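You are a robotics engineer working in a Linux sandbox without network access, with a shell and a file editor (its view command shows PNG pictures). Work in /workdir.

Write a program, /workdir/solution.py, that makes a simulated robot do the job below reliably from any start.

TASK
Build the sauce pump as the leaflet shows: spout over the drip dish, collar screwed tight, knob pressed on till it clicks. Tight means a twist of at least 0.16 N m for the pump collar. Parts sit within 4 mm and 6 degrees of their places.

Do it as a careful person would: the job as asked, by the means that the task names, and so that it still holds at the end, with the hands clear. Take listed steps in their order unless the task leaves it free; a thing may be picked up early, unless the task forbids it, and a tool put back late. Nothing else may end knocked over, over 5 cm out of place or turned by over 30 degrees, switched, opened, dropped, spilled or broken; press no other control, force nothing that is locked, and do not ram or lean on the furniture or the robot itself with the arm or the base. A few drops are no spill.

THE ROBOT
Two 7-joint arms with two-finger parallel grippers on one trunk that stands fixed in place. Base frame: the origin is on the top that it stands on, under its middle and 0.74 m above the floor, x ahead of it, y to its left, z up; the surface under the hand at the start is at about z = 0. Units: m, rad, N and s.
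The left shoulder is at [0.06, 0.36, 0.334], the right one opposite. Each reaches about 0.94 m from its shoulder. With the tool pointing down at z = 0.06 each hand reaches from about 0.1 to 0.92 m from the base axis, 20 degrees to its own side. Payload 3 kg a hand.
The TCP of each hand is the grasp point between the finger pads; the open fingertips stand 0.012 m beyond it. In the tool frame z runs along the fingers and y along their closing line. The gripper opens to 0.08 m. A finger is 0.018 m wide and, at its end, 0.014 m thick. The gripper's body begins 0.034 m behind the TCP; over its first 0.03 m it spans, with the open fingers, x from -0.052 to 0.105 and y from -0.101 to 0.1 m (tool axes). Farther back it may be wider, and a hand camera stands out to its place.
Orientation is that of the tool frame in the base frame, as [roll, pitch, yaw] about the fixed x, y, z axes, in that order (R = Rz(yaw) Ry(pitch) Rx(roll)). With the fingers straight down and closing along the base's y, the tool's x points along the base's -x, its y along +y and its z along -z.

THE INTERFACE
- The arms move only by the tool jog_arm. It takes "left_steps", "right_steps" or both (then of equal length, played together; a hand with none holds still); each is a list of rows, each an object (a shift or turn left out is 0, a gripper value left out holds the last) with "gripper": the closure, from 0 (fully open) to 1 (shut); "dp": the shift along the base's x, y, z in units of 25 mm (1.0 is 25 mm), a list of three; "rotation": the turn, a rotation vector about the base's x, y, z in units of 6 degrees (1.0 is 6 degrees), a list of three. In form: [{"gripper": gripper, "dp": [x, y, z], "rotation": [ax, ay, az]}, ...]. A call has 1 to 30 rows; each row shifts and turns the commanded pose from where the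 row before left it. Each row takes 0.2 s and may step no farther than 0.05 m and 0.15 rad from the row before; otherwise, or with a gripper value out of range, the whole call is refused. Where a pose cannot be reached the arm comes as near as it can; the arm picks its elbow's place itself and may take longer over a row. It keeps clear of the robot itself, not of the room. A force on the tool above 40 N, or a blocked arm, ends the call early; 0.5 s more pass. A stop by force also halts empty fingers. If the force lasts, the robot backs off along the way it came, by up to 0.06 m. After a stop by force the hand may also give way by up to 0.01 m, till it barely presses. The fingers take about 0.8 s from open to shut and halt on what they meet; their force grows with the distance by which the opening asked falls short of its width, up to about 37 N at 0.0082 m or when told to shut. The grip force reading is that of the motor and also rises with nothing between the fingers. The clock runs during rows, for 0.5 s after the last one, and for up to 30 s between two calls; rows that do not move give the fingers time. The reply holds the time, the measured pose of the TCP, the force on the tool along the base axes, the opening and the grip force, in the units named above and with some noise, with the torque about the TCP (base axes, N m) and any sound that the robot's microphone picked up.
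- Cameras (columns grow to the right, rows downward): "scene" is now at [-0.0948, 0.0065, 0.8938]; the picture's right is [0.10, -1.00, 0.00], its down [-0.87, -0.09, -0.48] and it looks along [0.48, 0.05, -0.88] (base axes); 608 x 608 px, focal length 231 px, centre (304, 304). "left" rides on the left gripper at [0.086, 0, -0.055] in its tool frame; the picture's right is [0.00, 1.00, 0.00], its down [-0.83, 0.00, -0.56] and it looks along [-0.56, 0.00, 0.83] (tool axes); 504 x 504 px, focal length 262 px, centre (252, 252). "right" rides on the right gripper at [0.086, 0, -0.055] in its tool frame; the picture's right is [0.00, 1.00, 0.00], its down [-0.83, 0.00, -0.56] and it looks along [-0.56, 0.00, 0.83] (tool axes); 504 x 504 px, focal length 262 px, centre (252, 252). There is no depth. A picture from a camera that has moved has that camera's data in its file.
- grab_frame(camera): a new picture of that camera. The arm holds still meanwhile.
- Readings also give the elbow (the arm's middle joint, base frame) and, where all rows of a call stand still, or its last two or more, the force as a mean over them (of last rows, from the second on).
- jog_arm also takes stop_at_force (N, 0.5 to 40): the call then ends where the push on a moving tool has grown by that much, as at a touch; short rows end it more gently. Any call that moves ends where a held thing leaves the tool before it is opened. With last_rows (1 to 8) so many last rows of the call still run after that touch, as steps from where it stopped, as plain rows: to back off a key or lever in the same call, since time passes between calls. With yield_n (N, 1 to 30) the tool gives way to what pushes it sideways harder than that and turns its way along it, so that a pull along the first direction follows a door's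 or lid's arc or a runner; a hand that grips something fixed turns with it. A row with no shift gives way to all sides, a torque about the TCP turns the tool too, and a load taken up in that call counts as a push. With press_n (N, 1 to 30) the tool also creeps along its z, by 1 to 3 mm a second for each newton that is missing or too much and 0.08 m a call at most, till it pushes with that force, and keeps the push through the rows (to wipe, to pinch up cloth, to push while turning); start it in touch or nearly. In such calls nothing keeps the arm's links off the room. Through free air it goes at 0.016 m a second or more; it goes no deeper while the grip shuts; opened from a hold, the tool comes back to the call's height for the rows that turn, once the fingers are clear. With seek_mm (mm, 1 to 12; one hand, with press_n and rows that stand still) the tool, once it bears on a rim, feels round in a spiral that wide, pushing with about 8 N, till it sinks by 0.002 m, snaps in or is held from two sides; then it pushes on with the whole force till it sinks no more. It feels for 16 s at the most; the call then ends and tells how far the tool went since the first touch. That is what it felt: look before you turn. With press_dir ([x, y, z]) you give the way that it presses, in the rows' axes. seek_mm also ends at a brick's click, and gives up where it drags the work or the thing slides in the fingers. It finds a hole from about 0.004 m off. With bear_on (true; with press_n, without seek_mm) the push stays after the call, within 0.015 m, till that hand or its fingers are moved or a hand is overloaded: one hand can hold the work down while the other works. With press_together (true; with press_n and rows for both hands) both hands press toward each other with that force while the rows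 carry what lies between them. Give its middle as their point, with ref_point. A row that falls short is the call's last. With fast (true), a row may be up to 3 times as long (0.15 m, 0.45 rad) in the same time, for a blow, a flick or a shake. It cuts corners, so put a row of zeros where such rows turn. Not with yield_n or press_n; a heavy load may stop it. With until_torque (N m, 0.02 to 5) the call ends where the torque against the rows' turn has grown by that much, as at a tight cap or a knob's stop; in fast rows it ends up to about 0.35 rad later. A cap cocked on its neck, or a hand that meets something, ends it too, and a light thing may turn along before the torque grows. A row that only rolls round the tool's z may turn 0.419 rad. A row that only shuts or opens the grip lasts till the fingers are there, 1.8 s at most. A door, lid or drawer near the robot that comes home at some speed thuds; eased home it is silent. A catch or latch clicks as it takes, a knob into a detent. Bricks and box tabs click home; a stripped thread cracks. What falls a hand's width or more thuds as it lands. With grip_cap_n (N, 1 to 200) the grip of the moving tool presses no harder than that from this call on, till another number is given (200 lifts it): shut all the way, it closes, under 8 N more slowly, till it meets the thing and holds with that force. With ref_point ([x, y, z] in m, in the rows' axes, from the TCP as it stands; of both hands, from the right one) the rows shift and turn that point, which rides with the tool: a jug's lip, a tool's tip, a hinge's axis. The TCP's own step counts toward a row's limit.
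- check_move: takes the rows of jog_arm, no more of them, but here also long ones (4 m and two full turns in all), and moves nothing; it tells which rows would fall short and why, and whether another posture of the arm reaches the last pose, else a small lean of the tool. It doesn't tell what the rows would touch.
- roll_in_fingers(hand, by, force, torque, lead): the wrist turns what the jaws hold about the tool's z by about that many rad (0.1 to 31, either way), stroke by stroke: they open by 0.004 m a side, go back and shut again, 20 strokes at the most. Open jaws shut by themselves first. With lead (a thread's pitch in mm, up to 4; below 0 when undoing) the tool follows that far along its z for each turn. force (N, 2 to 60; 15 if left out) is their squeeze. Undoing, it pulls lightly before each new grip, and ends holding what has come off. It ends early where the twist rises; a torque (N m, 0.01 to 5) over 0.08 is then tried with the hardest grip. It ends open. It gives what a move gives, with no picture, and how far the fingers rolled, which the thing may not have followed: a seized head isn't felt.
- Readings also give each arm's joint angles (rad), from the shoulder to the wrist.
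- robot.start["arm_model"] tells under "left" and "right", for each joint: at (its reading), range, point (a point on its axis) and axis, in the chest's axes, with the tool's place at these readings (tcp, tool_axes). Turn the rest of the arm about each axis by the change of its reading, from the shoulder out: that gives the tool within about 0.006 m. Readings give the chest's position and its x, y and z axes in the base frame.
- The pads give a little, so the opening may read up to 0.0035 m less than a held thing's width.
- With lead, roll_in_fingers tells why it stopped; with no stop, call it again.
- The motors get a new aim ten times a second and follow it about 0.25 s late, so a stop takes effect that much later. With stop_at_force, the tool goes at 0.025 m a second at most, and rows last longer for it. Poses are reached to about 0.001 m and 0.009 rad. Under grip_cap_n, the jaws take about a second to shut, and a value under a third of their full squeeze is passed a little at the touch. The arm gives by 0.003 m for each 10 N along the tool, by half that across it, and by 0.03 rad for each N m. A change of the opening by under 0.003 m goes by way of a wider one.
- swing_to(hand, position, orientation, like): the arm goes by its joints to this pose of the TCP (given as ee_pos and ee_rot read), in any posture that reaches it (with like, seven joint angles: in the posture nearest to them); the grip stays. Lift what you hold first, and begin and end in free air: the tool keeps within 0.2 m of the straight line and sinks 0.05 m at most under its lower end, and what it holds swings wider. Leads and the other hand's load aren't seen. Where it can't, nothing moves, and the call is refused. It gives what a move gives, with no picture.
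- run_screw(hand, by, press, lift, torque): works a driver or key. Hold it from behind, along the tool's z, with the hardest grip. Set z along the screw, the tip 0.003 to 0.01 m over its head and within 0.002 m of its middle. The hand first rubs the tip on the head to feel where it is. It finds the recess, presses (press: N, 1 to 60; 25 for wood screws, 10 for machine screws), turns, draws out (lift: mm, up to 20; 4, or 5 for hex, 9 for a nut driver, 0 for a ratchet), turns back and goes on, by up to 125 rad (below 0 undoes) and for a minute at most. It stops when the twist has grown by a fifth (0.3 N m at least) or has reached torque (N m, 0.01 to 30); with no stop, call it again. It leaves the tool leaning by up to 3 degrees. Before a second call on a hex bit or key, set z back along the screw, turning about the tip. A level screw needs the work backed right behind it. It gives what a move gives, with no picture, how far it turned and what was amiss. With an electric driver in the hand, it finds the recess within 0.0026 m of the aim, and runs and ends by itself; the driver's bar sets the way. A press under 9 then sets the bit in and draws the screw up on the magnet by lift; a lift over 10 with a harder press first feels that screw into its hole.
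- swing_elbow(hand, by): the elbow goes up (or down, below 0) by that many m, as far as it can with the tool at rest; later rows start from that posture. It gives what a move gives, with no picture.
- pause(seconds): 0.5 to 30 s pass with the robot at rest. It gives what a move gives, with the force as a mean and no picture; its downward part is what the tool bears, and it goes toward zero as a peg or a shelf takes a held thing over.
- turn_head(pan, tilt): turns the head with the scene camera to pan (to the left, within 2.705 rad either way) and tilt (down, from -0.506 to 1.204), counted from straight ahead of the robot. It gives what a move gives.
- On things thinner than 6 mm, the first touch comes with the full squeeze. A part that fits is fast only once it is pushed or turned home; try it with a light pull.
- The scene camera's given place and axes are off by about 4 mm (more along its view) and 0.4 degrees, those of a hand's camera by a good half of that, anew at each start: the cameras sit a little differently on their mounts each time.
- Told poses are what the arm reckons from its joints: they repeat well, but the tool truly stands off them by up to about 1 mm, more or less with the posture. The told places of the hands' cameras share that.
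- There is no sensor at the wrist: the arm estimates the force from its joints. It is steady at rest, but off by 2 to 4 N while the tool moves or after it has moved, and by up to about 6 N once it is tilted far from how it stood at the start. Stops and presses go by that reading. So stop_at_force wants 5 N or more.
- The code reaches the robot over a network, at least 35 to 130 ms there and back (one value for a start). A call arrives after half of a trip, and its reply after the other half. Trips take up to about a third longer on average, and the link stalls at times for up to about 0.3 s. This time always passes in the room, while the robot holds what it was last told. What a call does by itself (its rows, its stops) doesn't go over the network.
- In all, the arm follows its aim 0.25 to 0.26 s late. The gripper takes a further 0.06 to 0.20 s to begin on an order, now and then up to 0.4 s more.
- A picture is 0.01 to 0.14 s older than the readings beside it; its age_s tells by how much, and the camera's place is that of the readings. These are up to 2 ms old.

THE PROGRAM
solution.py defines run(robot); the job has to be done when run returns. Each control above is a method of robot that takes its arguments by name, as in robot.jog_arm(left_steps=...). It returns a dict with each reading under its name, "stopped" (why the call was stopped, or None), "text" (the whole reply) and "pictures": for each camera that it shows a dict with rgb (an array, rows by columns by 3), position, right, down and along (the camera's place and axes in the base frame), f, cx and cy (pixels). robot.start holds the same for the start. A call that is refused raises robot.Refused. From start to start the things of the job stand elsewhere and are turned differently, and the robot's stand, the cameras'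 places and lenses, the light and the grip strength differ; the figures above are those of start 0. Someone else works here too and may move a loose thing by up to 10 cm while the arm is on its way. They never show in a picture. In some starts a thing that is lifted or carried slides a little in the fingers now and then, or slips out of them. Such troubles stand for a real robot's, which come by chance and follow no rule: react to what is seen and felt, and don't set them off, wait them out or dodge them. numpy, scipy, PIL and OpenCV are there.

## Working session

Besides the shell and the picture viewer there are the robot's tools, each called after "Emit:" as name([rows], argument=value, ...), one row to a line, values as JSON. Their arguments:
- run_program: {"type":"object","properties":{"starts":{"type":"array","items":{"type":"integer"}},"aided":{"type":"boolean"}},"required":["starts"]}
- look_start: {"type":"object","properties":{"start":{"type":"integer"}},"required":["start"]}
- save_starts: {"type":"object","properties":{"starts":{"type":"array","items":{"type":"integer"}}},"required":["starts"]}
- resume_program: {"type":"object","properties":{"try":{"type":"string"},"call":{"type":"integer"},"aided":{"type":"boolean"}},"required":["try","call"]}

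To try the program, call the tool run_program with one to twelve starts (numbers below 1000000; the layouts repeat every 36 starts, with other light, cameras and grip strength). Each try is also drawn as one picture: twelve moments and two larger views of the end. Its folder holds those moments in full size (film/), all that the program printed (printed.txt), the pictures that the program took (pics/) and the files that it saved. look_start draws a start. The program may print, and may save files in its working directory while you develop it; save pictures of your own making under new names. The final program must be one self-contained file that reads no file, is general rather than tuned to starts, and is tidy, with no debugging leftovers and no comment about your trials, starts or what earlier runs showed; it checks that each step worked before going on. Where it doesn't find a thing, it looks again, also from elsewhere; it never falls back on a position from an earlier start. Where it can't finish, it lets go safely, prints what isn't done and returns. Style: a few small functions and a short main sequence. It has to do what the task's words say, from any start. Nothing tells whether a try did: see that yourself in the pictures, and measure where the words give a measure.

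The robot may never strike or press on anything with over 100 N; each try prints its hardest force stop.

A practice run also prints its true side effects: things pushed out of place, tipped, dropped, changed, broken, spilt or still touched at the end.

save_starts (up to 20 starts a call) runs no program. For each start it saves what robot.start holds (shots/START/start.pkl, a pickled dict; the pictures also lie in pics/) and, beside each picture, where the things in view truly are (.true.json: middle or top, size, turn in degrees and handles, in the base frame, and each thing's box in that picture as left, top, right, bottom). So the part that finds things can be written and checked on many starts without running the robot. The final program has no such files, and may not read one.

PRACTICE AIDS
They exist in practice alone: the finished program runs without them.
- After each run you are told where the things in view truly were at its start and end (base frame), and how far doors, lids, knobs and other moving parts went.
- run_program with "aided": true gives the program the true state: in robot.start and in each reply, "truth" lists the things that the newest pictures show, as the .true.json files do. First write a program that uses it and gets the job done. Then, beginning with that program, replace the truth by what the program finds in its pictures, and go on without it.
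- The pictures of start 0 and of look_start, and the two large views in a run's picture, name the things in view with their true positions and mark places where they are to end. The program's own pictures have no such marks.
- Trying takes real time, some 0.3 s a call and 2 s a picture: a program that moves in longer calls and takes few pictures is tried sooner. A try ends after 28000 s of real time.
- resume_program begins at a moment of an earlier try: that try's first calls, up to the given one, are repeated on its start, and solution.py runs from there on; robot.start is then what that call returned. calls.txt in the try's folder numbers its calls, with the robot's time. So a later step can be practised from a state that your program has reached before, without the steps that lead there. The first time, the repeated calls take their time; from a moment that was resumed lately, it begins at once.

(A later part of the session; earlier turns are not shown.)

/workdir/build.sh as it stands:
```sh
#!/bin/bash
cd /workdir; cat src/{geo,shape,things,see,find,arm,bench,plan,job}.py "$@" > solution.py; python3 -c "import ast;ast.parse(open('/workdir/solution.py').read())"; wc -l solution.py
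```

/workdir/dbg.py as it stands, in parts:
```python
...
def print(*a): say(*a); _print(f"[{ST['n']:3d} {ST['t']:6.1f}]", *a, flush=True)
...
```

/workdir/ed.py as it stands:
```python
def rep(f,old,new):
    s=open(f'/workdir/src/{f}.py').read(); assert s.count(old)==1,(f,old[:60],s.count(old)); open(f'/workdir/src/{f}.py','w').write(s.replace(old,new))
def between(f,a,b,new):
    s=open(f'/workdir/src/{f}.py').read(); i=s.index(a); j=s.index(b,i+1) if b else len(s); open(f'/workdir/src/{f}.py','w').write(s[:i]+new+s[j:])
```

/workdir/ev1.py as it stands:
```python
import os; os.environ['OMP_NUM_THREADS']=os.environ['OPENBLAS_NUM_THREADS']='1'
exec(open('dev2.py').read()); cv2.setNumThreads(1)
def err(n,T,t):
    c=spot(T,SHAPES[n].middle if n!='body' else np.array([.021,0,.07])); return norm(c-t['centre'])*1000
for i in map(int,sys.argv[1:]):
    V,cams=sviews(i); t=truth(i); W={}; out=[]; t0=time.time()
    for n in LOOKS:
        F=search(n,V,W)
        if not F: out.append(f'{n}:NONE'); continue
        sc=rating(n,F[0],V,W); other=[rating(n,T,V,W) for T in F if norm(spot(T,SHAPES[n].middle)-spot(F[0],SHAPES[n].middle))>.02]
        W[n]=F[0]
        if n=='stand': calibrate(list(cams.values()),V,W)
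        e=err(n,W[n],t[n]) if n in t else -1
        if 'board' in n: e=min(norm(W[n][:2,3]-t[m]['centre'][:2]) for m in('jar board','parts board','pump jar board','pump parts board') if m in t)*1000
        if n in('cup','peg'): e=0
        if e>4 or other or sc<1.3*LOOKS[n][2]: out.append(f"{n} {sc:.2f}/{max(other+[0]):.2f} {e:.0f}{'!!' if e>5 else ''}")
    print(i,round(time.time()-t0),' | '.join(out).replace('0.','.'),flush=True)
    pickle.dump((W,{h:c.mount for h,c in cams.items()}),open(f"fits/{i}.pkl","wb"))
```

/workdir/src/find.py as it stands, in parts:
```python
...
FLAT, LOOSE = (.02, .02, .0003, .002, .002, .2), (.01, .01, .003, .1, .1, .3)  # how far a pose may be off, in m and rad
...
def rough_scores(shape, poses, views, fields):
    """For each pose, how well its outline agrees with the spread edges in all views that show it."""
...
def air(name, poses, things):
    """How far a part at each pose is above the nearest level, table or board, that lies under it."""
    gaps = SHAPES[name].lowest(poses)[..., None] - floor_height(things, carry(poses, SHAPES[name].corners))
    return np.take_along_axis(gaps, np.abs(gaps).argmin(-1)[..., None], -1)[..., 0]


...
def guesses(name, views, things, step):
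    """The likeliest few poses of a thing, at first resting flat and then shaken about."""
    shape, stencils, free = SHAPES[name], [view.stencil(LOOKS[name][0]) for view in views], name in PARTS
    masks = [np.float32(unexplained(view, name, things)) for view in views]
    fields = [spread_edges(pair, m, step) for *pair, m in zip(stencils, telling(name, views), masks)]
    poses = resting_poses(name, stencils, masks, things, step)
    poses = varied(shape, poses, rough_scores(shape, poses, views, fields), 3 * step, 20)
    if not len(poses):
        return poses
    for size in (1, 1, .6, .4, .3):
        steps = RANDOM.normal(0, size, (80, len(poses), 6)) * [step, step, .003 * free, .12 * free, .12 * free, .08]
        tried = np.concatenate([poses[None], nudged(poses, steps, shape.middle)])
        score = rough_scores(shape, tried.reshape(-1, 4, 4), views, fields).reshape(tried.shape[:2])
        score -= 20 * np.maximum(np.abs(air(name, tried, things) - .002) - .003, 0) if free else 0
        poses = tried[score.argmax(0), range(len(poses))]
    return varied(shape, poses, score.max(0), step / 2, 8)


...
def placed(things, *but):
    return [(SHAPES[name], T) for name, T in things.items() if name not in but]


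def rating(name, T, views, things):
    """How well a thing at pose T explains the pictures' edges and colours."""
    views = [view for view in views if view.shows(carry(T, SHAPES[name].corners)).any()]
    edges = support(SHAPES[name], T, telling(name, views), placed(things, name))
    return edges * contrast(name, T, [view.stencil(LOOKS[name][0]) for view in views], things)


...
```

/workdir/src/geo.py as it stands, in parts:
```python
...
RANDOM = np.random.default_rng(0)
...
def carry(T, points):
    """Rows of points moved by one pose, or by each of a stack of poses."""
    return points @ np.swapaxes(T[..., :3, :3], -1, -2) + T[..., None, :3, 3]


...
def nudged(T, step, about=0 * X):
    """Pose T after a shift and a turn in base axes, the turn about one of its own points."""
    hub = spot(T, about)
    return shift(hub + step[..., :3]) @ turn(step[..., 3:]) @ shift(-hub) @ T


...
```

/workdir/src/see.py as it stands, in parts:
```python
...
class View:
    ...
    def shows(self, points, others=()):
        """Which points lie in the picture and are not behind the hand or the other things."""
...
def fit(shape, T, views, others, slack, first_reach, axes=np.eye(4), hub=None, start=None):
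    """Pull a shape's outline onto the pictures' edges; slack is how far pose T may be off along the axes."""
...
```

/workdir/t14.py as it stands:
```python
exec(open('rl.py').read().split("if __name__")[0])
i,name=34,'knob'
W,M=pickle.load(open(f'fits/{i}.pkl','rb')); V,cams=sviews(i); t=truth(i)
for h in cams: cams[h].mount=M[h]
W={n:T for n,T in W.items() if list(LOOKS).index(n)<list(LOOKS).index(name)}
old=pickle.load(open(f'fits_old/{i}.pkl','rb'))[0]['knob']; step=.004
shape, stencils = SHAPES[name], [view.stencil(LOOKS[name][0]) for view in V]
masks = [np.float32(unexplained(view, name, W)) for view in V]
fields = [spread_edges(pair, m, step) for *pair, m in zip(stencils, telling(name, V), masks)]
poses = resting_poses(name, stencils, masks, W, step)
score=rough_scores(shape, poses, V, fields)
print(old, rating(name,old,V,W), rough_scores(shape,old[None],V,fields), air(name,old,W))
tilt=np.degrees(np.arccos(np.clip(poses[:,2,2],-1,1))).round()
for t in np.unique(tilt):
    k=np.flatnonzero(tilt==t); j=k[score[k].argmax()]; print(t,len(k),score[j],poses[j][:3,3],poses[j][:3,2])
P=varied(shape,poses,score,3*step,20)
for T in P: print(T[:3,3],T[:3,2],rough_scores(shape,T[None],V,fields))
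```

View /workdir/v/a.png

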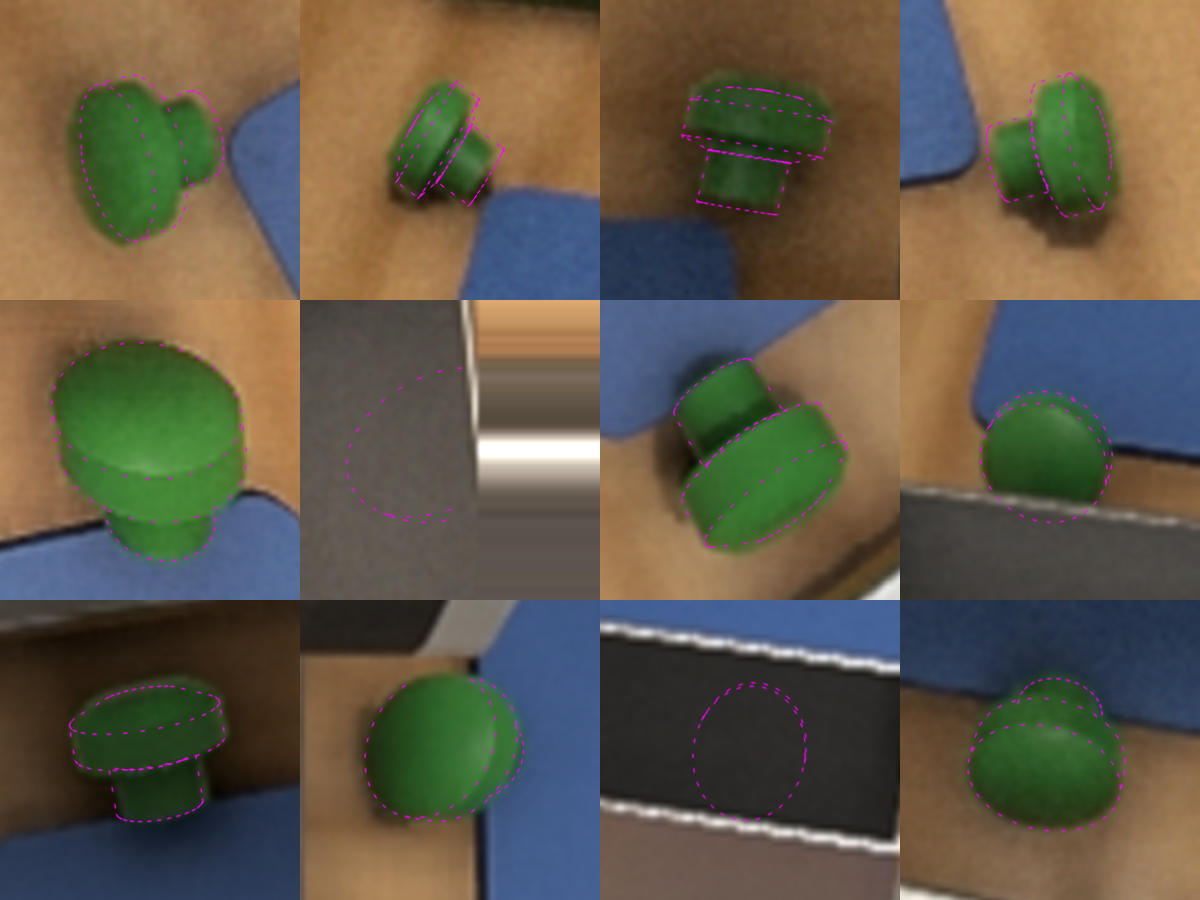

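```bash
cd /workdir && cat >> t14.py <<'E'
print()
poses=P
for size in (1, 1, .6, .4, .3):
    steps = RANDOM.normal(0, size, (80, len(poses), 6)) * [step, step, .003, .12, .12, .08]
    tried = np.concatenate([poses[None], nudged(poses, steps, shape.middle)])
    score = rough_scores(shape, tried.reshape(-1, 4, 4), V, fields).reshape(tried.shape[:2])
    score -= 20 * np.maximum(np.abs(air(name, tried, W) - .002) - .003, 0)
    poses = tried[score.argmax(0), range(len(poses))]
near=[v for v in V if v.shows(carry(P[0],shape.corners)).any()]
for T0,T,s in zip(P,poses,score.max(0)):
    t0=time.time(); F=fit(shape,T,near,placed(W,name),LOOSE,3.2); t1=time.time(); r=rating(name,F,near,W); print(T0[:3,2].round(2),T[:3,2].round(2),round(s,3),F[:3,2].round(2),round(r,2),round(t1-t0,2),round(time.time()-t1,2))
E
python3 t14.py | tail -21
```

```text
[0. 0. 1.] [-0.01  0.11  0.99] 0.279 [0.06 0.12 0.99] 0.34 0.05 0.01
[-0.76  0.44  0.47] [-0.7   0.35  0.62] 0.295 [-0.69  0.23  0.69] 0.35 0.04 0.01
[ 0.84 -0.27  0.47] [ 0.85 -0.2   0.49] 0.268 [ 0.83 -0.18  0.52] 0.49 0.05 0.02
[ 0. -0. -1.] [ 0.15  0.01 -0.99] 0.247 [ 0.09  0.01 -1.  ] 0.26 0.04 0.01
[-0.52  0.71  0.47] [-0.51  0.43  0.74] 0.301 [-0.6   0.33  0.73] 0.35 0.04 0.02
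[-0.84 -0.27  0.47] [-0.71 -0.18  0.68] 0.286 [-0.63 -0.4   0.67] 0.33 0.05 0.01
[ 0.95 -0.31  0.  ] [ 0.98 -0.16 -0.1 ] 0.224 [ 0.94 -0.22 -0.24] 0.28 0.05 0.02
[0. 0. 1.] [-0.19  0.14  0.97] 0.286 [-0.1   0.16  0.98] 0.33 0.04 0.01
[-0.74 -0.67  0.  ] [-0.74 -0.52  0.43] 0.219 [-0.65 -0.62  0.44] 0.27 0.05 0.02
[-0.88  0.09  0.47] [-0.75 -0.01  0.66] 0.296 [-0.71  0.02  0.71] 0.36 0.04 0.01
[-0.59  0.81  0.  ] [-0.59  0.57  0.58] 0.284 [-0.54  0.61  0.58] 0.29 0.04 0.01
[0. 0. 1.] [-0.02  0.12  0.99] 0.286 [0.05 0.12 0.99] 0.34 0.04 0.01
[0.99 0.1  0.  ] [ 0.97  0.07 -0.22] 0.185 [ 0.93 -0.19 -0.32] 0.28 0.05 0.02
[ 0. -0. -1.] [ 0.24  0.01 -0.97] 0.247 [ 0.16  0.05 -0.99] 0.26 0.05 0.02
[0.52 0.71 0.47] [0.49 0.69 0.53] 0.156 [0.48 0.73 0.48] 0.18 0.04 0.01
[-0.66 -0.59  0.47] [-0.74 -0.3   0.61] 0.278 [-0.65 -0.43  0.63] 0.32 0.04 0.01
[-0.99  0.1   0.  ] [-0.84  0.01  0.55] 0.274 [-0.74  0.02  0.67] 0.35 0.04 0.02
[0.18 0.86 0.47] [-0.13  0.51  0.85] 0.26 [-0.24  0.42  0.87] 0.29 0.04 0.01
[ 0.41 -0.91  0.  ] [ 0.34 -0.87 -0.36] 0.152 [ 0.47 -0.79 -0.39] 0.18 0.06 0.02
[0.88 0.09 0.47] [ 0.91 -0.02  0.41] 0.167 [ 0.88 -0.03  0.48] 0.12 0.05 0.02
```

```bash
cd /workdir && python3 - <<'E'
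exec(open('ed.py').read())
rep('find','3 * step, 20)','3 * step, 20 if free else 12)')
rep('find','step / 2, 8)','step / 2, 20 if free else 6)')
E
./build.sh; timeout 570 bash -c '(python3 ev1.py 6 31 32 34 35 20 22 30 18 0 > e1a.txt &  python3 ev1.py 2 9 8 10 16 13 21 23 28 33 > e1b.txt; wait)'; cat e1a.txt e1b.txt
```

```text
1422 solution.py
6 44 leaflet .77/.47 1 | board .71/.56 1 | press .71/.35 1 | stand .75/.51 1 | body .53/.45 5!!
31 41 leaflet .81/.47 2 | board .70/.51 1 | press .58/.32 3 | stand .76/.52 1 | body .54/.43 1
32 41 board .62/.42 3 | stand .62/.42 1 | body .65/.55 2 | spring .33/.00 6!! | peg .52/.00 0
34 50 leaflet .80/.00 4 | board .73/.43 1 | press .73/.54 4 | stand .68/.47 2 | body .47/.40 1
35 48 leaflet .86/.52 2 | board .82/.46 0 | stand .71/.50 0 | body .41/.37 2 | spring .54/.19 1
20 44 leaflet .86/.50 1 | board .64/.43 2 | stand .61/.42 1 | body .72/.59 2 | cup:NONE | spring .48/.38 3
22 48 leaflet .84/.45 1 | board .75/.43 2 | press .64/.38 1 | stand .74/.52 1 | body .68/.60 2 | cup:NONE | spring .39/.42 1
30 39 leaflet .69/.00 4 | board .64/.58 3 | press .72/.36 4 | stand .60/.39 1 | body .54/.48 3 | plunger .53/.26 2
18 38 board .73/.44 1 | press .76/.35 1 | stand .74/.52 0 | body .67/.55 1 | cup:NONE
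0 37 leaflet .77/.47 3 | board .64/.58 1 | second board .58/.37 2 | stand .56/.38 0 | body .57/.47 2
2 41 board .67/.59 2 | second board .59/.31 2 | press .63/.31 2 | stand .72/.49 0 | body .53/.40 1
9 40 board .69/.46 1 | second board .46/.36 2 | stand .64/.43 2 | body .57/.47 1
8 45 board .61/.44 1 | stand .62/.41 1 | body .52/.42 1
10 45 board .75/.50 1 | stand .70/.47 1 | body .72/.57 1 | spring .47/.25 2
16 48 board .69/.47 1 | press .61/.34 1 | stand .64/.46 1 | body .55/.45 1
13 41 leaflet .82/.40 1 | board .66/.42 0 | stand .75/.48 1 | body .50/.41 1 | spring .50/.19 4
21 50 board .50/.39 2 | second board .39/.00 2 | stand .49/.00 1 | body .51/.43 3 | spring .55/.22 4
23 42 leaflet .79/.45 4 | board .71/.42 2 | press .73/.36 3 | stand .68/.47 1 | body .49/.37 0 | cup .83/.41 0 | spring .53/.17 2 | ball .26/.12 3
28 39 leaflet .93/.61 4 | board .71/.43 1 | stand .72/.49 1 | body .50/.42 2 | spring .55/.27 3
33 43 board .67/.50 0 | press .59/.00 4 | stand .72/.55 0 | body .50/.42 1 | spring .22/.18 2 | peg .53/.00 0
```

```bash
cd /workdir && ./build.sh dbg.py
```

```text
1490 solution.py
```

Emit:
run_program(starts=[2,45,46,54], aided=true)

```text
start 2: the program ran to its end; ended at 695 s after 317 calls; force stops 0; side effects: none; picture: runs/027_start2/film.png
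truly, at the start (base frame, m): pump stand middle [0.324, 0.063, 0.05], turned -83.0 degrees; sauce jar middle [0.44, 0.37, 0.066], turned -75.0 degrees; pump body middle [0.269, 0.247, 0.033], turned 94.0 degrees; pump spring middle [0.172, -0.22, 0.038], turned 169.0 degrees; pump plunger middle [0.324, -0.094, 0.06], turned 18.0 degrees; pump collar middle [0.395, -0.088, 0.017], turned -151.0 degrees; pump knob middle [0.496, -0.22, 0.015], turned 60.0 degrees; pump leaflet middle [0.603, 0.04, 0.133], turned -94.0 degrees; pump jar board middle [0.347, 0.288, 0.024], turned -92.0 degrees; press base middle [0.432, -0.49, 0.051], turned -90.0 degrees; pump parts board middle [0.332, -0.17, 0.014], turned -90.0 degrees
truly, at the end (base frame, m): pump stand middle [0.324, 0.063, 0.05], turned -83.0 degrees; sauce jar middle [0.353, 0.066, 0.073], turned -84.0 degrees; pump body middle [0.332, 0.063, 0.097], turned -83.0 degrees; pump plunger middle [0.353, 0.066, 0.162], turned -23.0 degrees; pump collar middle [0.353, 0.066, 0.163], turned -131.0 degrees; pump knob middle [0.353, 0.066, 0.217], turned -19.0 degrees
[ 33   76.7] Mishap: the left arm was stopped: stopped (left hand): the held thing left the tool; the commanded pose is now the measured one.
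[ 88  194.9] Mishap: the right arm was stopped: stopped (right hand): the held thing left the tool; the commanded pose is now the measured one.
[317  694.9] END cpu 129 MB 599

start 45: the program ran to its end; ended at 681 s after 312 calls; force stops 0; side effects: none; picture: runs/027_start45/film.png
truly, at the start (base frame, m): pump stand middle [0.322, -0.04, 0.05], turned -90.0 degrees; sauce jar middle [0.301, 0.322, 0.062], turned 92.0 degrees; pump body middle [0.264, 0.142, 0.034], turned 110.0 degrees; pump spring middle [0.218, -0.261, 0.038], turned 35.0 degrees; pump plunger middle [0.334, -0.367, 0.06], turned 101.0 degrees; pump collar middle [0.424, -0.275, 0.017], turned -171.0 degrees; pump knob middle [0.393, -0.451, 0.015], turned -79.0 degrees; pump leaflet middle [0.589, -0.107, 0.133], turned -89.0 degrees; pump parts board middle [0.332, -0.27, 0.014], turned -90.0 degrees; press base middle [0.432, -0.59, 0.051], turned -90.0 degrees; pump jar board middle [0.329, 0.19, 0.024], turned -91.0 degrees
truly, at the end (base frame, m): pump stand middle [0.322, -0.04, 0.05], turned -90.0 degrees; sauce jar middle [0.351, -0.04, 0.073], turned 90.0 degrees; pump body middle [0.33, -0.04, 0.097], turned -89.0 degrees; pump plunger middle [0.351, -0.04, 0.162], turned 84.0 degrees; pump collar middle [0.351, -0.04, 0.163], turned 167.0 degrees; pump knob middle [0.351, -0.04, 0.217], turned -32.0 degrees
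[ 52  117.0] Mishap: the right hand was stopped in row 4 (right hand): the held thing left the tool; the commanded pose is now the measured one.
[162  321.6] Mishap: the left hand was stopped in row 4 (left hand): the held thing left the tool; the commanded pose is now the measured one.
[312  681.2] END cpu 116 MB 598

start 46: the program ran to its end; ended at 501 s after 209 calls; force stops 0; side effects: none; picture: runs/027_start46/film.png
truly, at the start (base frame, m): pump stand middle [0.201, 0.023, 0.05], turned 101.0 degrees; sauce jar middle [0.236, 0.36, 0.064], turned 65.0 degrees; pump body middle [0.261, 0.19, 0.078], turned -90.0 degrees; pump spring middle [0.401, -0.369, 0.012], turned -171.0 degrees; pump plunger middle [0.298, -0.316, 0.06], turned 72.0 degrees; pump collar middle [0.36, -0.035, 0.009], turned 6.0 degrees; pump knob middle [0.382, -0.103, 0.016], turned 139.0 degrees; pump leaflet middle [0.557, -0.044, 0.133], turned -93.0 degrees; pump jar board middle [0.282, 0.24, 0.024], turned -90.0 degrees; pump parts board middle [0.282, -0.22, 0.014], turned -90.0 degrees
truly, at the end (base frame, m): pump stand middle [0.201, 0.023, 0.05], turned 101.0 degrees; sauce jar middle [0.172, 0.016, 0.073], turned 100.0 degrees; pump body middle [0.192, 0.02, 0.097], turned 101.0 degrees; pump plunger middle [0.171, 0.016, 0.162], turned 8.0 degrees; pump collar middle [0.171, 0.016, 0.163], turned -8.0 degrees; pump knob middle [0.171, 0.016, 0.217], turned -100.0 degrees
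[209  500.6] END cpu 75 MB 496

start 54: the program ran to its end; ended at 516 s after 225 calls; force stops 0; side effects: none; picture: runs/027_start54/film.png
truly, at the start (base frame, m): pump stand middle [0.286, 0.026, 0.05], turned -92.0 degrees; sauce jar middle [0.294, 0.372, 0.066], turned -171.0 degrees; pump body middle [0.311, 0.24, 0.078], turned -90.0 degrees; valve ball middle [0.401, 0.154, 0.008], turned 160.0 degrees; pump spring middle [0.358, -0.146, 0.046], turned -93.0 degrees; pump plunger middle [0.485, -0.114, 0.033], turned 121.0 degrees; pump collar middle [0.212, -0.267, 0.013], turned 163.0 degrees; pump knob middle [0.332, -0.281, 0.023], turned -109.0 degrees; pump leaflet middle [0.603, -0.039, 0.133], turned -90.0 degrees; press base middle [0.432, -0.49, 0.051], turned -90.0 degrees; pump jar board middle [0.332, 0.29, 0.024], turned -90.0 degrees; pump parts board middle [0.332, -0.192, 0.014], turned -90.0 degrees
truly, at the end (base frame, m): pump stand middle [0.286, 0.026, 0.05], turned -92.0 degrees; sauce jar middle [0.315, 0.025, 0.073], turned -93.0 degrees; pump body middle [0.294, 0.027, 0.097], turned -94.0 degrees; pump plunger middle [0.314, 0.025, 0.162], turned -93.0 degrees; pump collar middle [0.315, 0.025, 0.163], turned 155.0 degrees; pump knob middle [0.314, 0.025, 0.217], turned 33.0 degrees
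[225  515.7] END cpu 68 MB 496
```

View /workdir/runs/027_start2/film.png

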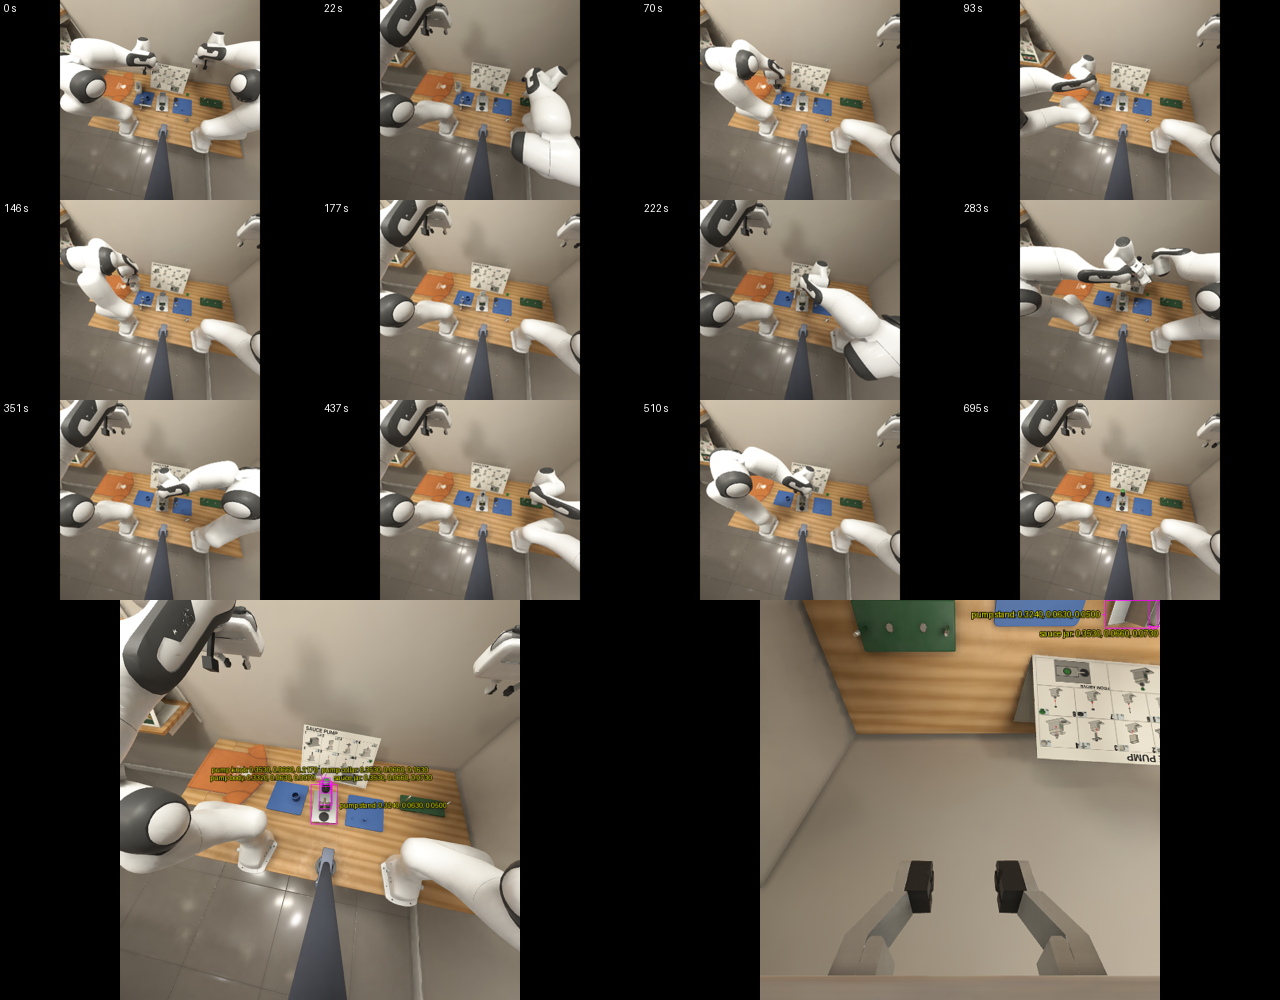

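```bash
cd /workdir; for s in 2 45 46 54; do echo "--- $s"; W=150 ./lg 027 $s 0 999 '=====|Mishap|choose|STOP|heard|roll' | awk '{ if ($0 ~ /STOP/) n++; else { if (n) print "      (" n " stops)"; n=0; print } }'; done
```

```text
--- 2
[1 1.8] ===== install jar
[23 32.3] choose jar 0.003 0.7s ('left', 'axis', array([-0.25, -0.07, -0.97]), 'open', 76, 'final', 0.66)
[33 76.7] Mishap: the left arm was stopped: stopped (left hand): the held thing left the tool; the commanded pose is now the measured one.
[56 108.3] choose jar 0.003 0.3s ('left', 'axis', array([-0.24, -0.24, -0.94]), 'open', 76, 'final', 1.88)
      (1 stops)
[76 172.2] ===== install body
[76 172.2] choose body 0.003 0.6s ('right', 'axis', array([-0.03, 0.37, -0.93]), 'open', 51, 'PASS', 1.04)
[88 194.9] R swing_to -> [476.1 100.6 236.] w0.0 F [-1.3 0.6 0.1] stopped (right hand): the held thing left the tool; the commanded pose is now the me
[88 194.9] Mishap: the right arm was stopped: stopped (right hand): the held thing left the tool; the commanded pose is now the measured one.
[113 229.2] choose body 0.003 0.3s ('right', 'axis', array([-0.14, -0.01, -0.99]), 'open', 51, 'PASS', 1.72)
[126 272.0] choose body 0.003 0.4s ('left', 'axis', array([0.27, -0.23, -0.93]), 'open', 53, 'final', 1.01)
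[147 317.1] ===== install ball
[147 317.1] choose ball 0.003 0.7s ('right', 'axis', array([-0., 0., -1.]), 'open', 34, 'final', 0.79)
[169 354.4] R jog 1  0.68 -> [352. 64.1 184.3] w25.6 F [0.6 3.1 1.1] ['heard: thud']
[170 357.7] ===== install spring
[170 357.7] choose spring 0.003 3.0s ('left', 'axis', array([-0.2 , -0.2 , -0.96]), 'open', 44, 'final', 0.65)
[216 439.1] ===== install plunger
[216 439.1] choose plunger 0.003 1.9s ('left', 'axis', array([-0. , 0.01, -1.]), 'open', 30, 'final', 0.55)
      (1 stops)
[239 479.0] ===== install collar
[239 479.0] choose collar 0.003 1.5s ('left', 'axis', array([-0.09, 0.24, -0.97]), 'open', 64, 'final', 0.66)
      (1 stops)
[262 516.7] ===== tighten collar
      (1 stops)
[274 597.9] R roll_in_fingers {by 22, 'force': 30, 'torque': 0.3} -> [352.9 66.1 180.2] w67.8 F [-0.9 2.2 0.1] 
[275 620.1] R roll_in_fingers {by 22, 'force': 30, 'torque': 0.3} -> [353.2 66.6 179.8] w66.8 F [-1.8 2.1 -1.2] the twist at the wrist rose to the tor
[276 632.5] R roll_in_fingers {by 22, 'force': 30, 'torque': 0.3} -> [353.5 66.5 179.8] w66.6 F [-1.1 1.6 2.7] the twist at the wrist rose to the torq
[279 636.8] ===== install knob
[279 636.8] choose knob 0.003 0.3s ('right', 'axis', array([0.01, 0. , -1.]), 'open', 40, 'PASS', 0.64)
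[295 656.6] choose knob 0.003 0.6s ('left', 'axis', array([-0. , -0.41, -0.91]), 'open', 56, 'final', 1.44)
[313 687.3] L jog 5  {press_n 10, 'press_dir': [0, 0, -1]} -> [353.2 67.5 225.3] w37.0 F [-1.9 -1.2 8.6] ['heard: snap']
--- 45
[1 1.8] ===== install jar
[23 34.3] choose jar 0.003 0.5s ('right', 'axis', array([0.01, -0.2 , -0.98]), 'open', 76, 'final', 1.58)
[43 103.4] ===== install body
[43 103.4] choose body 0.003 0.6s ('right', 'axis', array([-0.1 , 0.04, -0.99]), 'open', 51, 'PASS', 0.72)
      (2 stops)
[75 148.1] choose body 0.003 0.5s ('right', 'axis', array([-0.11, 0.06, -0.99]), 'open', 51, 'PASS', 1.15)
[87 190.7] choose body 0.003 0.3s ('left', 'axis', array([0.07, -0.2 , -0.98]), 'open', 53, 'final', 1.0)
[90 194.8] choose body 0.003 0.3s ('left', 'axis', array([0.06, -0.23, -0.97]), 'open', 53, 'final', 1.04)
[109 234.3] ===== install ball
[109 234.3] choose ball 0.003 0.7s ('left', 'axis', array([-0., 0., -1.]), 'open', 34, 'final', 0.79)
[154 305.4] ===== install spring
[154 305.4] choose spring 0.003 2.4s ('left', 'axis', array([-0.23, -0.13, -0.97]), 'open', 44, 'final', 0.69)
      (2 stops)
[186 356.2] choose spring 0.003 2.7s ('left', 'axis', array([-0.16, -0.21, -0.96]), 'open', 44, 'final', 0.66)
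      (1 stops)
[209 408.6] L jog 1  0.554 -> [351.5 -39.8 191.8] w35.6 F [0.3 0.1 0.3] ['heard: thud']
[210 412.0] ===== install plunger
[210 412.0] choose plunger 0.003 1.7s ('left', 'axis', array([-0.15, -0.21, -0.97]), 'open', 30, 'final', 0.65)
      (2 stops)
[235 452.6] ===== install collar
[235 452.6] choose collar 0.003 1.2s ('left', 'axis', array([0.01, -0. , -1.]), 'open', 64, 'final', 0.56)
[257 491.1] ===== tighten collar
      (1 stops)
[268 568.7] L roll_in_fingers {by 22, 'force': 30, 'torque': 0.3} -> [351. -40.1 180.] w69.1 F [0.7 1.2 -0.1] 
[269 594.6] L roll_in_fingers {by 22, 'force': 30, 'torque': 0.3} -> [350.7 -40.4 180.] w68.9 F [1. -0.9 1.3] the twist at the wrist rose to the torqu
[270 607.0] L roll_in_fingers {by 22, 'force': 30, 'torque': 0.3} -> [350.7 -40.6 180.] w67.8 F [1.2 0.2 2.4] the twist at the wrist rose to the torqu
[273 611.3] ===== install knob
[273 611.3] choose knob 0.003 0.3s ('right', 'axis', array([-0.26, -0.67, -0.7]), 'open', 40, 'PASS', 1.36)
[289 638.8] choose knob 0.003 0.8s ('left', 'axis', array([-0.02, 0.01, -1.]), 'open', 56, 'final', 0.59)
[307 672.1] L jog 11 [0.3 -0.3 -15.9] {saf 6} -> [350.3 -41.7 225.1] w37.0 F [0.7 1.8 5.4] ['heard: snap']
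--- 46
[1 1.8] ===== install jar
[23 34.4] choose jar 0.003 0.6s ('right', 'axis', array([-0.46, 0.09, -0.88]), 'open', 76, 'final', 1.68)
      (1 stops)
[46 106.2] ===== install body
[46 106.2] choose body 0.003 1.5s ('right', 'axis', array([0.17, 0.2 , -0.97]), 'open', 53, 'final', 0.63)
[68 149.3] ===== install ball
[68 149.3] choose ball 0.003 1.9s ('left', 'axis', array([-0.22, 0.14, -0.97]), 'open', 34, 'final', 1.0)
[87 181.3] L jog 1  0.68 -> [173.2 19.1 185.6] w25.6 F [0.9 -0.8 0.6] ['heard: thud']
[88 184.8] ===== install spring
[88 184.8] choose spring 0.003 0.5s ('left', 'axis', array([-0.01, 0.05, -1.]), 'open', 44, 'PASS', 0.79)
[100 206.4] choose spring 0.003 1.3s ('right', 'axis', array([-0.11, -0.25, -0.96]), 'open', 44, 'final', 0.65)
[121 249.2] R jog 1  0.553 -> [173.7 19.7 195.2] w35.8 F [1.3 -0.1 -0.6] ['heard: thud']
[122 252.6] ===== install plunger
[122 252.6] choose plunger 0.003 2.2s ('left', 'axis', array([-0.26, 0.05, -0.97]), 'open', 30, 'final', 0.64)
[146 296.5] ===== install collar
[146 296.5] choose collar 0.003 1.5s ('left', 'axis', array([-0.23, 0.09, -0.97]), 'open', 64, 'final', 0.68)
[168 335.2] ===== tighten collar
      (1 stops)
[179 412.7] L roll_in_fingers {by 22, 'force': 30, 'torque': 0.3} -> [171.2 17.7 180.7] w67.9 F [0.4 0.4 -0.3] 
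[180 437.6] L roll_in_fingers {by 22, 'force': 30, 'torque': 0.3} -> [171. 17.5 180.9] w67.8 F [0.9 0.7 -0.4] the twist at the wrist rose to the torqu
[181 450.2] L roll_in_fingers {by 22, 'force': 30, 'torque': 0.3} -> [171.3 17.3 180.8] w67.7 F [-0.4 0.2 -1.7] the twist at the wrist rose to the tor
[184 455.0] ===== install knob
[184 455.0] choose knob 0.003 0.4s ('right', 'axis', array([0.15, -0.3 , -0.94]), 'open', 56, 'final', 1.85)
[205 490.4] R jog 5  {press_n 10, 'press_dir': [0, 0, -1]} -> [176.7 19.6 225.5] w36.8 F [0.9 1.9 11.9] ['heard: snap']
--- 54
[1 1.8] ===== install jar
[23 32.5] choose jar 0.003 0.5s ('right', 'axis', array([-0.03, 0.27, -0.96]), 'open', 76, 'final', 0.67)
[45 106.3] ===== install body
[45 106.3] choose body 0.003 0.5s ('right', 'axis', array([-0.01, 0.01, -1.]), 'open', 53, 'final', 0.53)
      (1 stops)
[65 142.0] ===== install ball
[65 142.0] choose ball 0.003 0.8s ('right', 'axis', array([-0.14, -0.22, -0.97]), 'open', 34, 'final', 0.99)
[82 167.4] R jog 1  0.682 -> [316.3 26.6 186.9] w25.2 F [0.4 -0.4 -0.6] ['heard: thud']
[83 170.8] ===== install spring
[83 170.8] choose spring 0.003 3.5s ('left', 'axis', array([0.02, -0.05, -1.]), 'open', 44, 'final', 0.55)
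[128 252.0] ===== install plunger
[128 252.0] choose plunger 0.003 0.5s ('right', 'axis', array([0.15, -0. , -0.99]), 'open', 30, 'PASS', 0.55)
[141 272.3] choose plunger 0.003 0.8s ('left', 'axis', array([-0.02, -0. , -1.]), 'open', 30, 'final', 0.58)
      (1 stops)
[164 315.9] ===== install collar
[164 315.9] choose collar 0.003 1.3s ('left', 'axis', array([-0.08, -0.06, -0.99]), 'open', 64, 'final', 0.73)
      (1 stops)
[187 356.9] ===== tighten collar
      (1 stops)
[198 436.2] L roll_in_fingers {by 22, 'force': 30, 'torque': 0.3} -> [315.9 25. 180.4] w69.1 F [-0.2 0.2 0.1] 
[199 462.2] L roll_in_fingers {by 22, 'force': 30, 'torque': 0.3} -> [316.5 25.2 180.5] w67.9 F [0.1 0.5 0.9] the twist at the wrist rose to the torqu
[200 474.8] L roll_in_fingers {by 22, 'force': 30, 'torque': 0.3} -> [316.5 24.9 180.5] w67.7 F [0.2 0.3 -0.2] the twist at the wrist rose to the torq
[203 479.2] ===== install knob
[203 479.2] choose knob 0.003 0.7s ('left', 'axis', array([0.06, -0.01, -1.]), 'open', 56, 'final', 0.56)
```

```bash
cd /workdir && W=170 ./lg 027 2 27 36; echo; W=170 ./lg 027 2 56 72 ; echo; W=170 ./lg 027 2 82 92;  W=170 ./lg 027 2 113 113 body; echo; W=170 ./lg 027 45 47 56; W=170 ./lg 027 45 75 75 body; W=170 ./lg 027 45 158 166;  W=170 ./lg 027 45 186 186 spring
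```

```text
[27 66.8] L jog 1 [-4.2 -1.9 -14.3] {saf 15} -> [455.8 374.6 168.3] w76.0 F [-1.5 -1.2 -0.2] 
[28 69.6] L jog 3 [-14.6 -3.8 -53.6] {saf 10} -> [440.3 370.7 114.4] w76.0 F [-1.3 -0.9 1.] 
[29 71.2] L jog 1  1.0 -> [440.5 370.5 114.3] w57.6 F [-1.1 -1. 1.2] 
[30 71.2] #1 s_load jar moved [0.8 0.3 -0.] [-0.3 -0. -0.] sup 0.79 | err [0.4 0.8 -0.9] tilt 0.3/0 yaw -165/-75.0
[31 74.4] L jog 4 [0. 0. 60.] {saf 25} -> [440.1 370.6 174.1] w57.6 F [-1.4 -0.4 -1.7] 
[32 74.4] #2 s_load jar moved [0. -0.2 -0.1] [-0.2 0. -0.1] sup 0.77 | err [0. 1. -0.5] tilt 0.5/0 yaw -165/-75.0
[33 76.7] L swing_to -> [450.7 346.5 232.7] w0.0 F [-1.2 -0.8 -0.3] stopped (left hand): the held thing left the tool; the commanded pose is now the measured one 
[33 76.7] Mishap: the left arm was stopped: stopped (left hand): the held thing left the tool; the commanded pose is now the measured one.
[34 76.7] #3 s_load jar moved [11.4 5.1 5.1] [6.7 -13.1 5.3] sup 0.12 | err [2.7 -66.7 127.1] tilt 11.8/11 yaw -152/-84.0
[35 79.5] L swing_to -> [434.5 360.1 643.3] w0.0 F [-0.2 -0.8 1.8] 
[36 81.8] L jog 1  0.0 -> [433.2 361.2 644.3] w80.0 F [-0.5 -1.5 0.9] 

[56 108.3] R swing_to -> [433.2 -360.2 644.] w80.0 F [0.9 0.9 -0.2] 
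[56 108.3] search jar 6 [0.457 0.407 0.006] | err [-1. 0.5 0.1] tilt 12.7/12 yaw -174/-84.0
[56 108.3] search body 5 [0.252 0.177 0.025] | err [-0.7 0.7 0.] tilt 83.4/83 yaw 4/94.0
[56 108.3] search knob 19 [0.496 -0.219 0.029] | err [0.8 0.2 -0.5] tilt 179.7/180 yaw -2/60.0
[56 108.3] search collar 7 [0.395 -0.087 0.008] | err [0.4 0.3 0.] tilt 0.7/0 yaw -6/-151.0
[56 108.3] search plunger 11 [0.324 -0.093 0.008] | err [0.3 0.3 -0.2] tilt 0.2/0 yaw -29/18.0
[56 108.3] search spring 10 [0.171 -0.220 0.000] | err [-0.1 0. -0.2] tilt 1.3/0 yaw 118/169.0
[56 108.3] search ball 1 [0.191 -0.014 -0.000] | err [1. -1.1 -0.1] tilt 0.0/0 yaw -0/67.0
[56 108.3] choose jar 0.003 0.3s ('left', 'axis', array([-0.24, -0.24, -0.94]), 'open', 76, 'final', 1.88)
[57 138.4] L jog 1  0.050 -> [433.3 360.7 644.] w76.0 F [-1.5 -1.2 1.2] 
[58 140.2] L swing_to -> [472. 448.4 175.9] w76.0 F [-0.5 -0.7 -0.1] 
[59 140.2] #4 sight jar moved [1. 0.4 -0.1] [0.5 -0.2 0.1] sup 0.92 rat 0.91 | err [-0. 0.8 -0.] tilt 12.3/12 yaw -174/-84.0
[60 141.6] L jog 1 [-3.5 -4.8 -13.9] {saf 15} -> [469.5 444.2 161.9] w76.0 F [-1.1 -1.3 0.3] 
[61 144.4] L jog 3 [-13.1 -13. -52.1] {saf 10} -> [456.6 431. 109.9] w76.0 F [-1.3 0.2 1.6] 
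[62 146.1] L jog 1  1.0 -> [456.6 431. 109.9] w57.6 F [-1.7 0.8 0.9] 
[63 146.1] #5 s_load jar moved [0. -0. -0.6] [-0.2 0.2 -0.1] sup 0.83 | err [0.1 0.7 -0.4] tilt 12.4/12 yaw -174/-84.0
[64 149.3] L jog 4 [0. 0. 60.] {saf 25} -> [456.5 430.8 169.3] w57.6 F [-1.8 -0.3 -1.4] 
[65 149.3] #6 s_load jar moved [0. -0.1 -0.] [-0.1 0. -0.] sup 0.81 | err [0.6 1.3 0.1] tilt 12.5/12 yaw -174/-84.0
[66 151.6] L swing_to -> [440.1 288.6 221.5] w57.6 F [-1. -1.2 -0.3] 
[67 153.2] L swing_to -> [397.1 72.6 231.9] w57.6 F [-1.3 -1. -0.8] 
[68 153.2] #7 s_load jar moved [0.1 0. -0.1] [0. -0.1 0.] sup 0.67 | err [0. 0.8 -0.9] tilt 0.1/0 yaw -173/-83.0
[68 153.2] #8 s_built stand moved [0.1 0.8 0.1] sup 0.84 | err [0.4 0.9 0.1] tilt 0.0/0 yaw -173/-83.0
[69 156.6] L jog 3 [-43.8 -5.6 -0.] {saf 15} -> [354. 66.3 231.8] w57.6 F [-0.8 -0.8 -1.2] 
[70 159.9] L jog 14 [-0.4 0.7 -20.6] {saf 6} -> [353.9 67.5 211.7] w57.6 F [-1.8 -1. -0.3] 
[71 159.9] #9 s_load jar moved [-0.1 -0.1 0.1] [-0. 0.1 -0.] sup 0.69 | err [0.3 0.8 -0.1] tilt 0.1/0 yaw -173/-83.0
[71 159.9] #10 s_built stand moved [-0.2 0.9 -0.1] sup 0.87 | err [0.2 0.9 -0.1] tilt 0.0/0 yaw -173/-83.0
[72 161.0] L jog 1 [-0.3 -0.5 0.] {saf 15} -> [353.6 67.6 211.1] w57.6 F [-1.1 -1.2 -1.1] 

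[82 184.3] R jog 1 [-0.5 5.5 -14.7] {saf 15} -> [249.9 229.3 86.9] w51.0 F [-0.4 2.1 1.] 
[83 187.1] R jog 3 [-1.7 20.9 -51.3] {saf 10} -> [248.5 250. 34.9] w51.0 F [0.4 -1.2 1.1] 
[84 188.7] R jog 1  1.0 -> [248.1 250. 35.1] w33.8 F [0.2 0.6 1.4] 
[85 188.7] #14 s_load body moved [0.1 0.2 1.3] [0.3 -0.5 -0.1] sup 0.78 | err [-1. 1.4 0.1] tilt 82.8/83 yaw 4/93.0
[86 191.9] R jog 4 [0. 0. 60.] {saf 25} -> [246.5 250.3 95.1] w33.8 F [0.8 0.5 -3.9] 
[87 191.9] #15 s_load body moved [0.1 0. -0.2] [-0.7 -0.1 0.] sup 0.77 | err [-0.2 0.6 0.1] tilt 83.2/83 yaw 4/94.0
[88 194.9] R swing_to -> [476.1 100.6 236.] w0.0 F [-1.3 0.6 0.1] stopped (right hand): the held thing left the tool; the commanded pose is now the measured one ['heard: 
[88 194.9] Mishap: the right arm was stopped: stopped (right hand): the held thing left the tool; the commanded pose is now the measured one.
[89 194.9] #16 s_load body moved [4.4 -3.3 16.2] [0.6 5.6 2.] sup 0.30 | err [44.3 -72.2 224.5] tilt 108.0/83 yaw -100/5.0
[90 197.6] R swing_to -> [503.9 -163.7 407.4] w0.0 F [-1.5 1.1 -1.6] 
[91 199.5] R swing_to -> [432.4 -360.6 643.7] w0.0 F [0.3 2.3 0.1] 
[92 201.2] L jog 1  0.0 -> [433. 360.9 643.7] w79.6 F [-0.1 -1.3 1.2] 
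[113 229.2] search body 7 [0.356 0.166 0.016] | err [0.2 1.2 0.6] tilt 82.9/83 yaw -85/5.0
[113 229.2] choose body 0.003 0.3s ('right', 'axis', array([-0.14, -0.01, -0.99]), 'open', 51, 'PASS', 1.72)

[47 108.5] #9 sight body moved [0.1 0.7 0.1] [0.4 0.2 -0.1] sup 0.83 rat 0.68 | err [-0. 0.2 -0.1] tilt 83.5/84 yaw 66/110.0
[48 110.1] R jog 1 [-0.9 -0.2 -15.] {saf 15} -> [247.2 126.3 92.9] w50.8 F [1.3 0.6 -0.9] 
[49 112.9] R jog 3 [-5.2 3.4 -55.1] {saf 10} -> [242.9 129.6 37.5] w50.8 F [1.7 1.2 -1.6] 
[50 113.9] R jog 1  1.0 -> [242.8 129.6 37.6] w33.5 F [0.9 0.7 -1.4] 
[51 113.9] #10 s_load body moved [-1.4 0.7 1.3] [-1.2 0.6 0.8] sup 0.84 | err [0.4 1. 0.9] tilt 83.3/84 yaw 66/111.0
[52 117.0] R jog 4 [0. 0. 60.] {saf 25} -> [242.1 130.1 86.9] w0.0 F [0.2 1.3 -1.7] STOP4 held 
[52 117.0] Mishap: the right hand was STOP4 held.
[53 117.0] #11 s_load body moved [10.2 -5.7 3.] [2.3 8.1 -5.7] sup 0.25 | err [6.2 -11.4 54.2] tilt 75.0/83 yaw 60/151.0
[54 119.9] R swing_to -> [432.7 -359.2 643.5] w0.0 F [0.7 1.1 -0.3] 
[55 122.8] L swing_to -> [385.1 308.9 285.2] w79.9 F [0. -1. 2.8] 
[75 148.1] search body 7 [0.317 0.097 0.024] | err [0.1 -0. 0.7] tilt 82.9/83 yaw 61/151.0
[75 148.1] choose body 0.003 0.5s ('right', 'axis', array([-0.11, 0.06, -0.99]), 'open', 51, 'PASS', 1.15)
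[158 314.6] L jog 1 [-6.6 -4.2 -14.8] {saf 15} -> [228.7 -255.5 120.8] w44.0 F [0.5 -0.7 2.4] 
[159 317.4] L jog 3 [-13.1 -6. -53.3] {saf 10} -> [215. -261.7 67.5] w44.0 F [-1.2 1.2 1.5] 
[160 318.6] L jog 1  1.0 -> [214.9 -261.7 67.5] w24.8 F [-1.6 0.3 0.7] 
[161 318.6] #33 s_load spring moved [-0. 0.3 -0.3] [0.1 0.2 0.] sup 0.38 | err [-3.4 -0.9 -1.2] tilt 0.8/0 yaw -41/35.0
[162 321.6] L jog 4 [0. 0. 60.] {saf 25} -> [214.5 -262.2 106.] w0.0 F [-1.6 0. 1.2] STOP4 held 
[162 321.6] Mishap: the left hand was STOP4 held.
[163 321.6] #34 s_load spring moved [-0.2 -0.7 -16.6] [0.8 -1.6 0.] sup 0.29 | err [-4.5 -0.7 21.7] tilt 2.5/0 yaw -41/39.0
[164 324.6] L swing_to -> [440.2 52. 513.7] w0.0 F [1.5 -0.1 1.4] 
[165 326.3] L swing_to -> [431.7 360.7 644.4] w0.0 F [1.5 -1.6 0.9] 
[166 327.7] L jog 1  0.0 -> [431.7 360. 644.6] w79.9 F [2.1 0.3 3.6] 
[186 356.2] search spring 10 [0.219 -0.261 0.000] | err [0.5 0.4 -0.4] tilt 0.5/0 yaw 14/39.0
[186 356.2] choose spring 0.003 2.7s ('left', 'axis', array([-0.16, -0.21, -0.96]), 'open', 44, 'final', 0.66)
```

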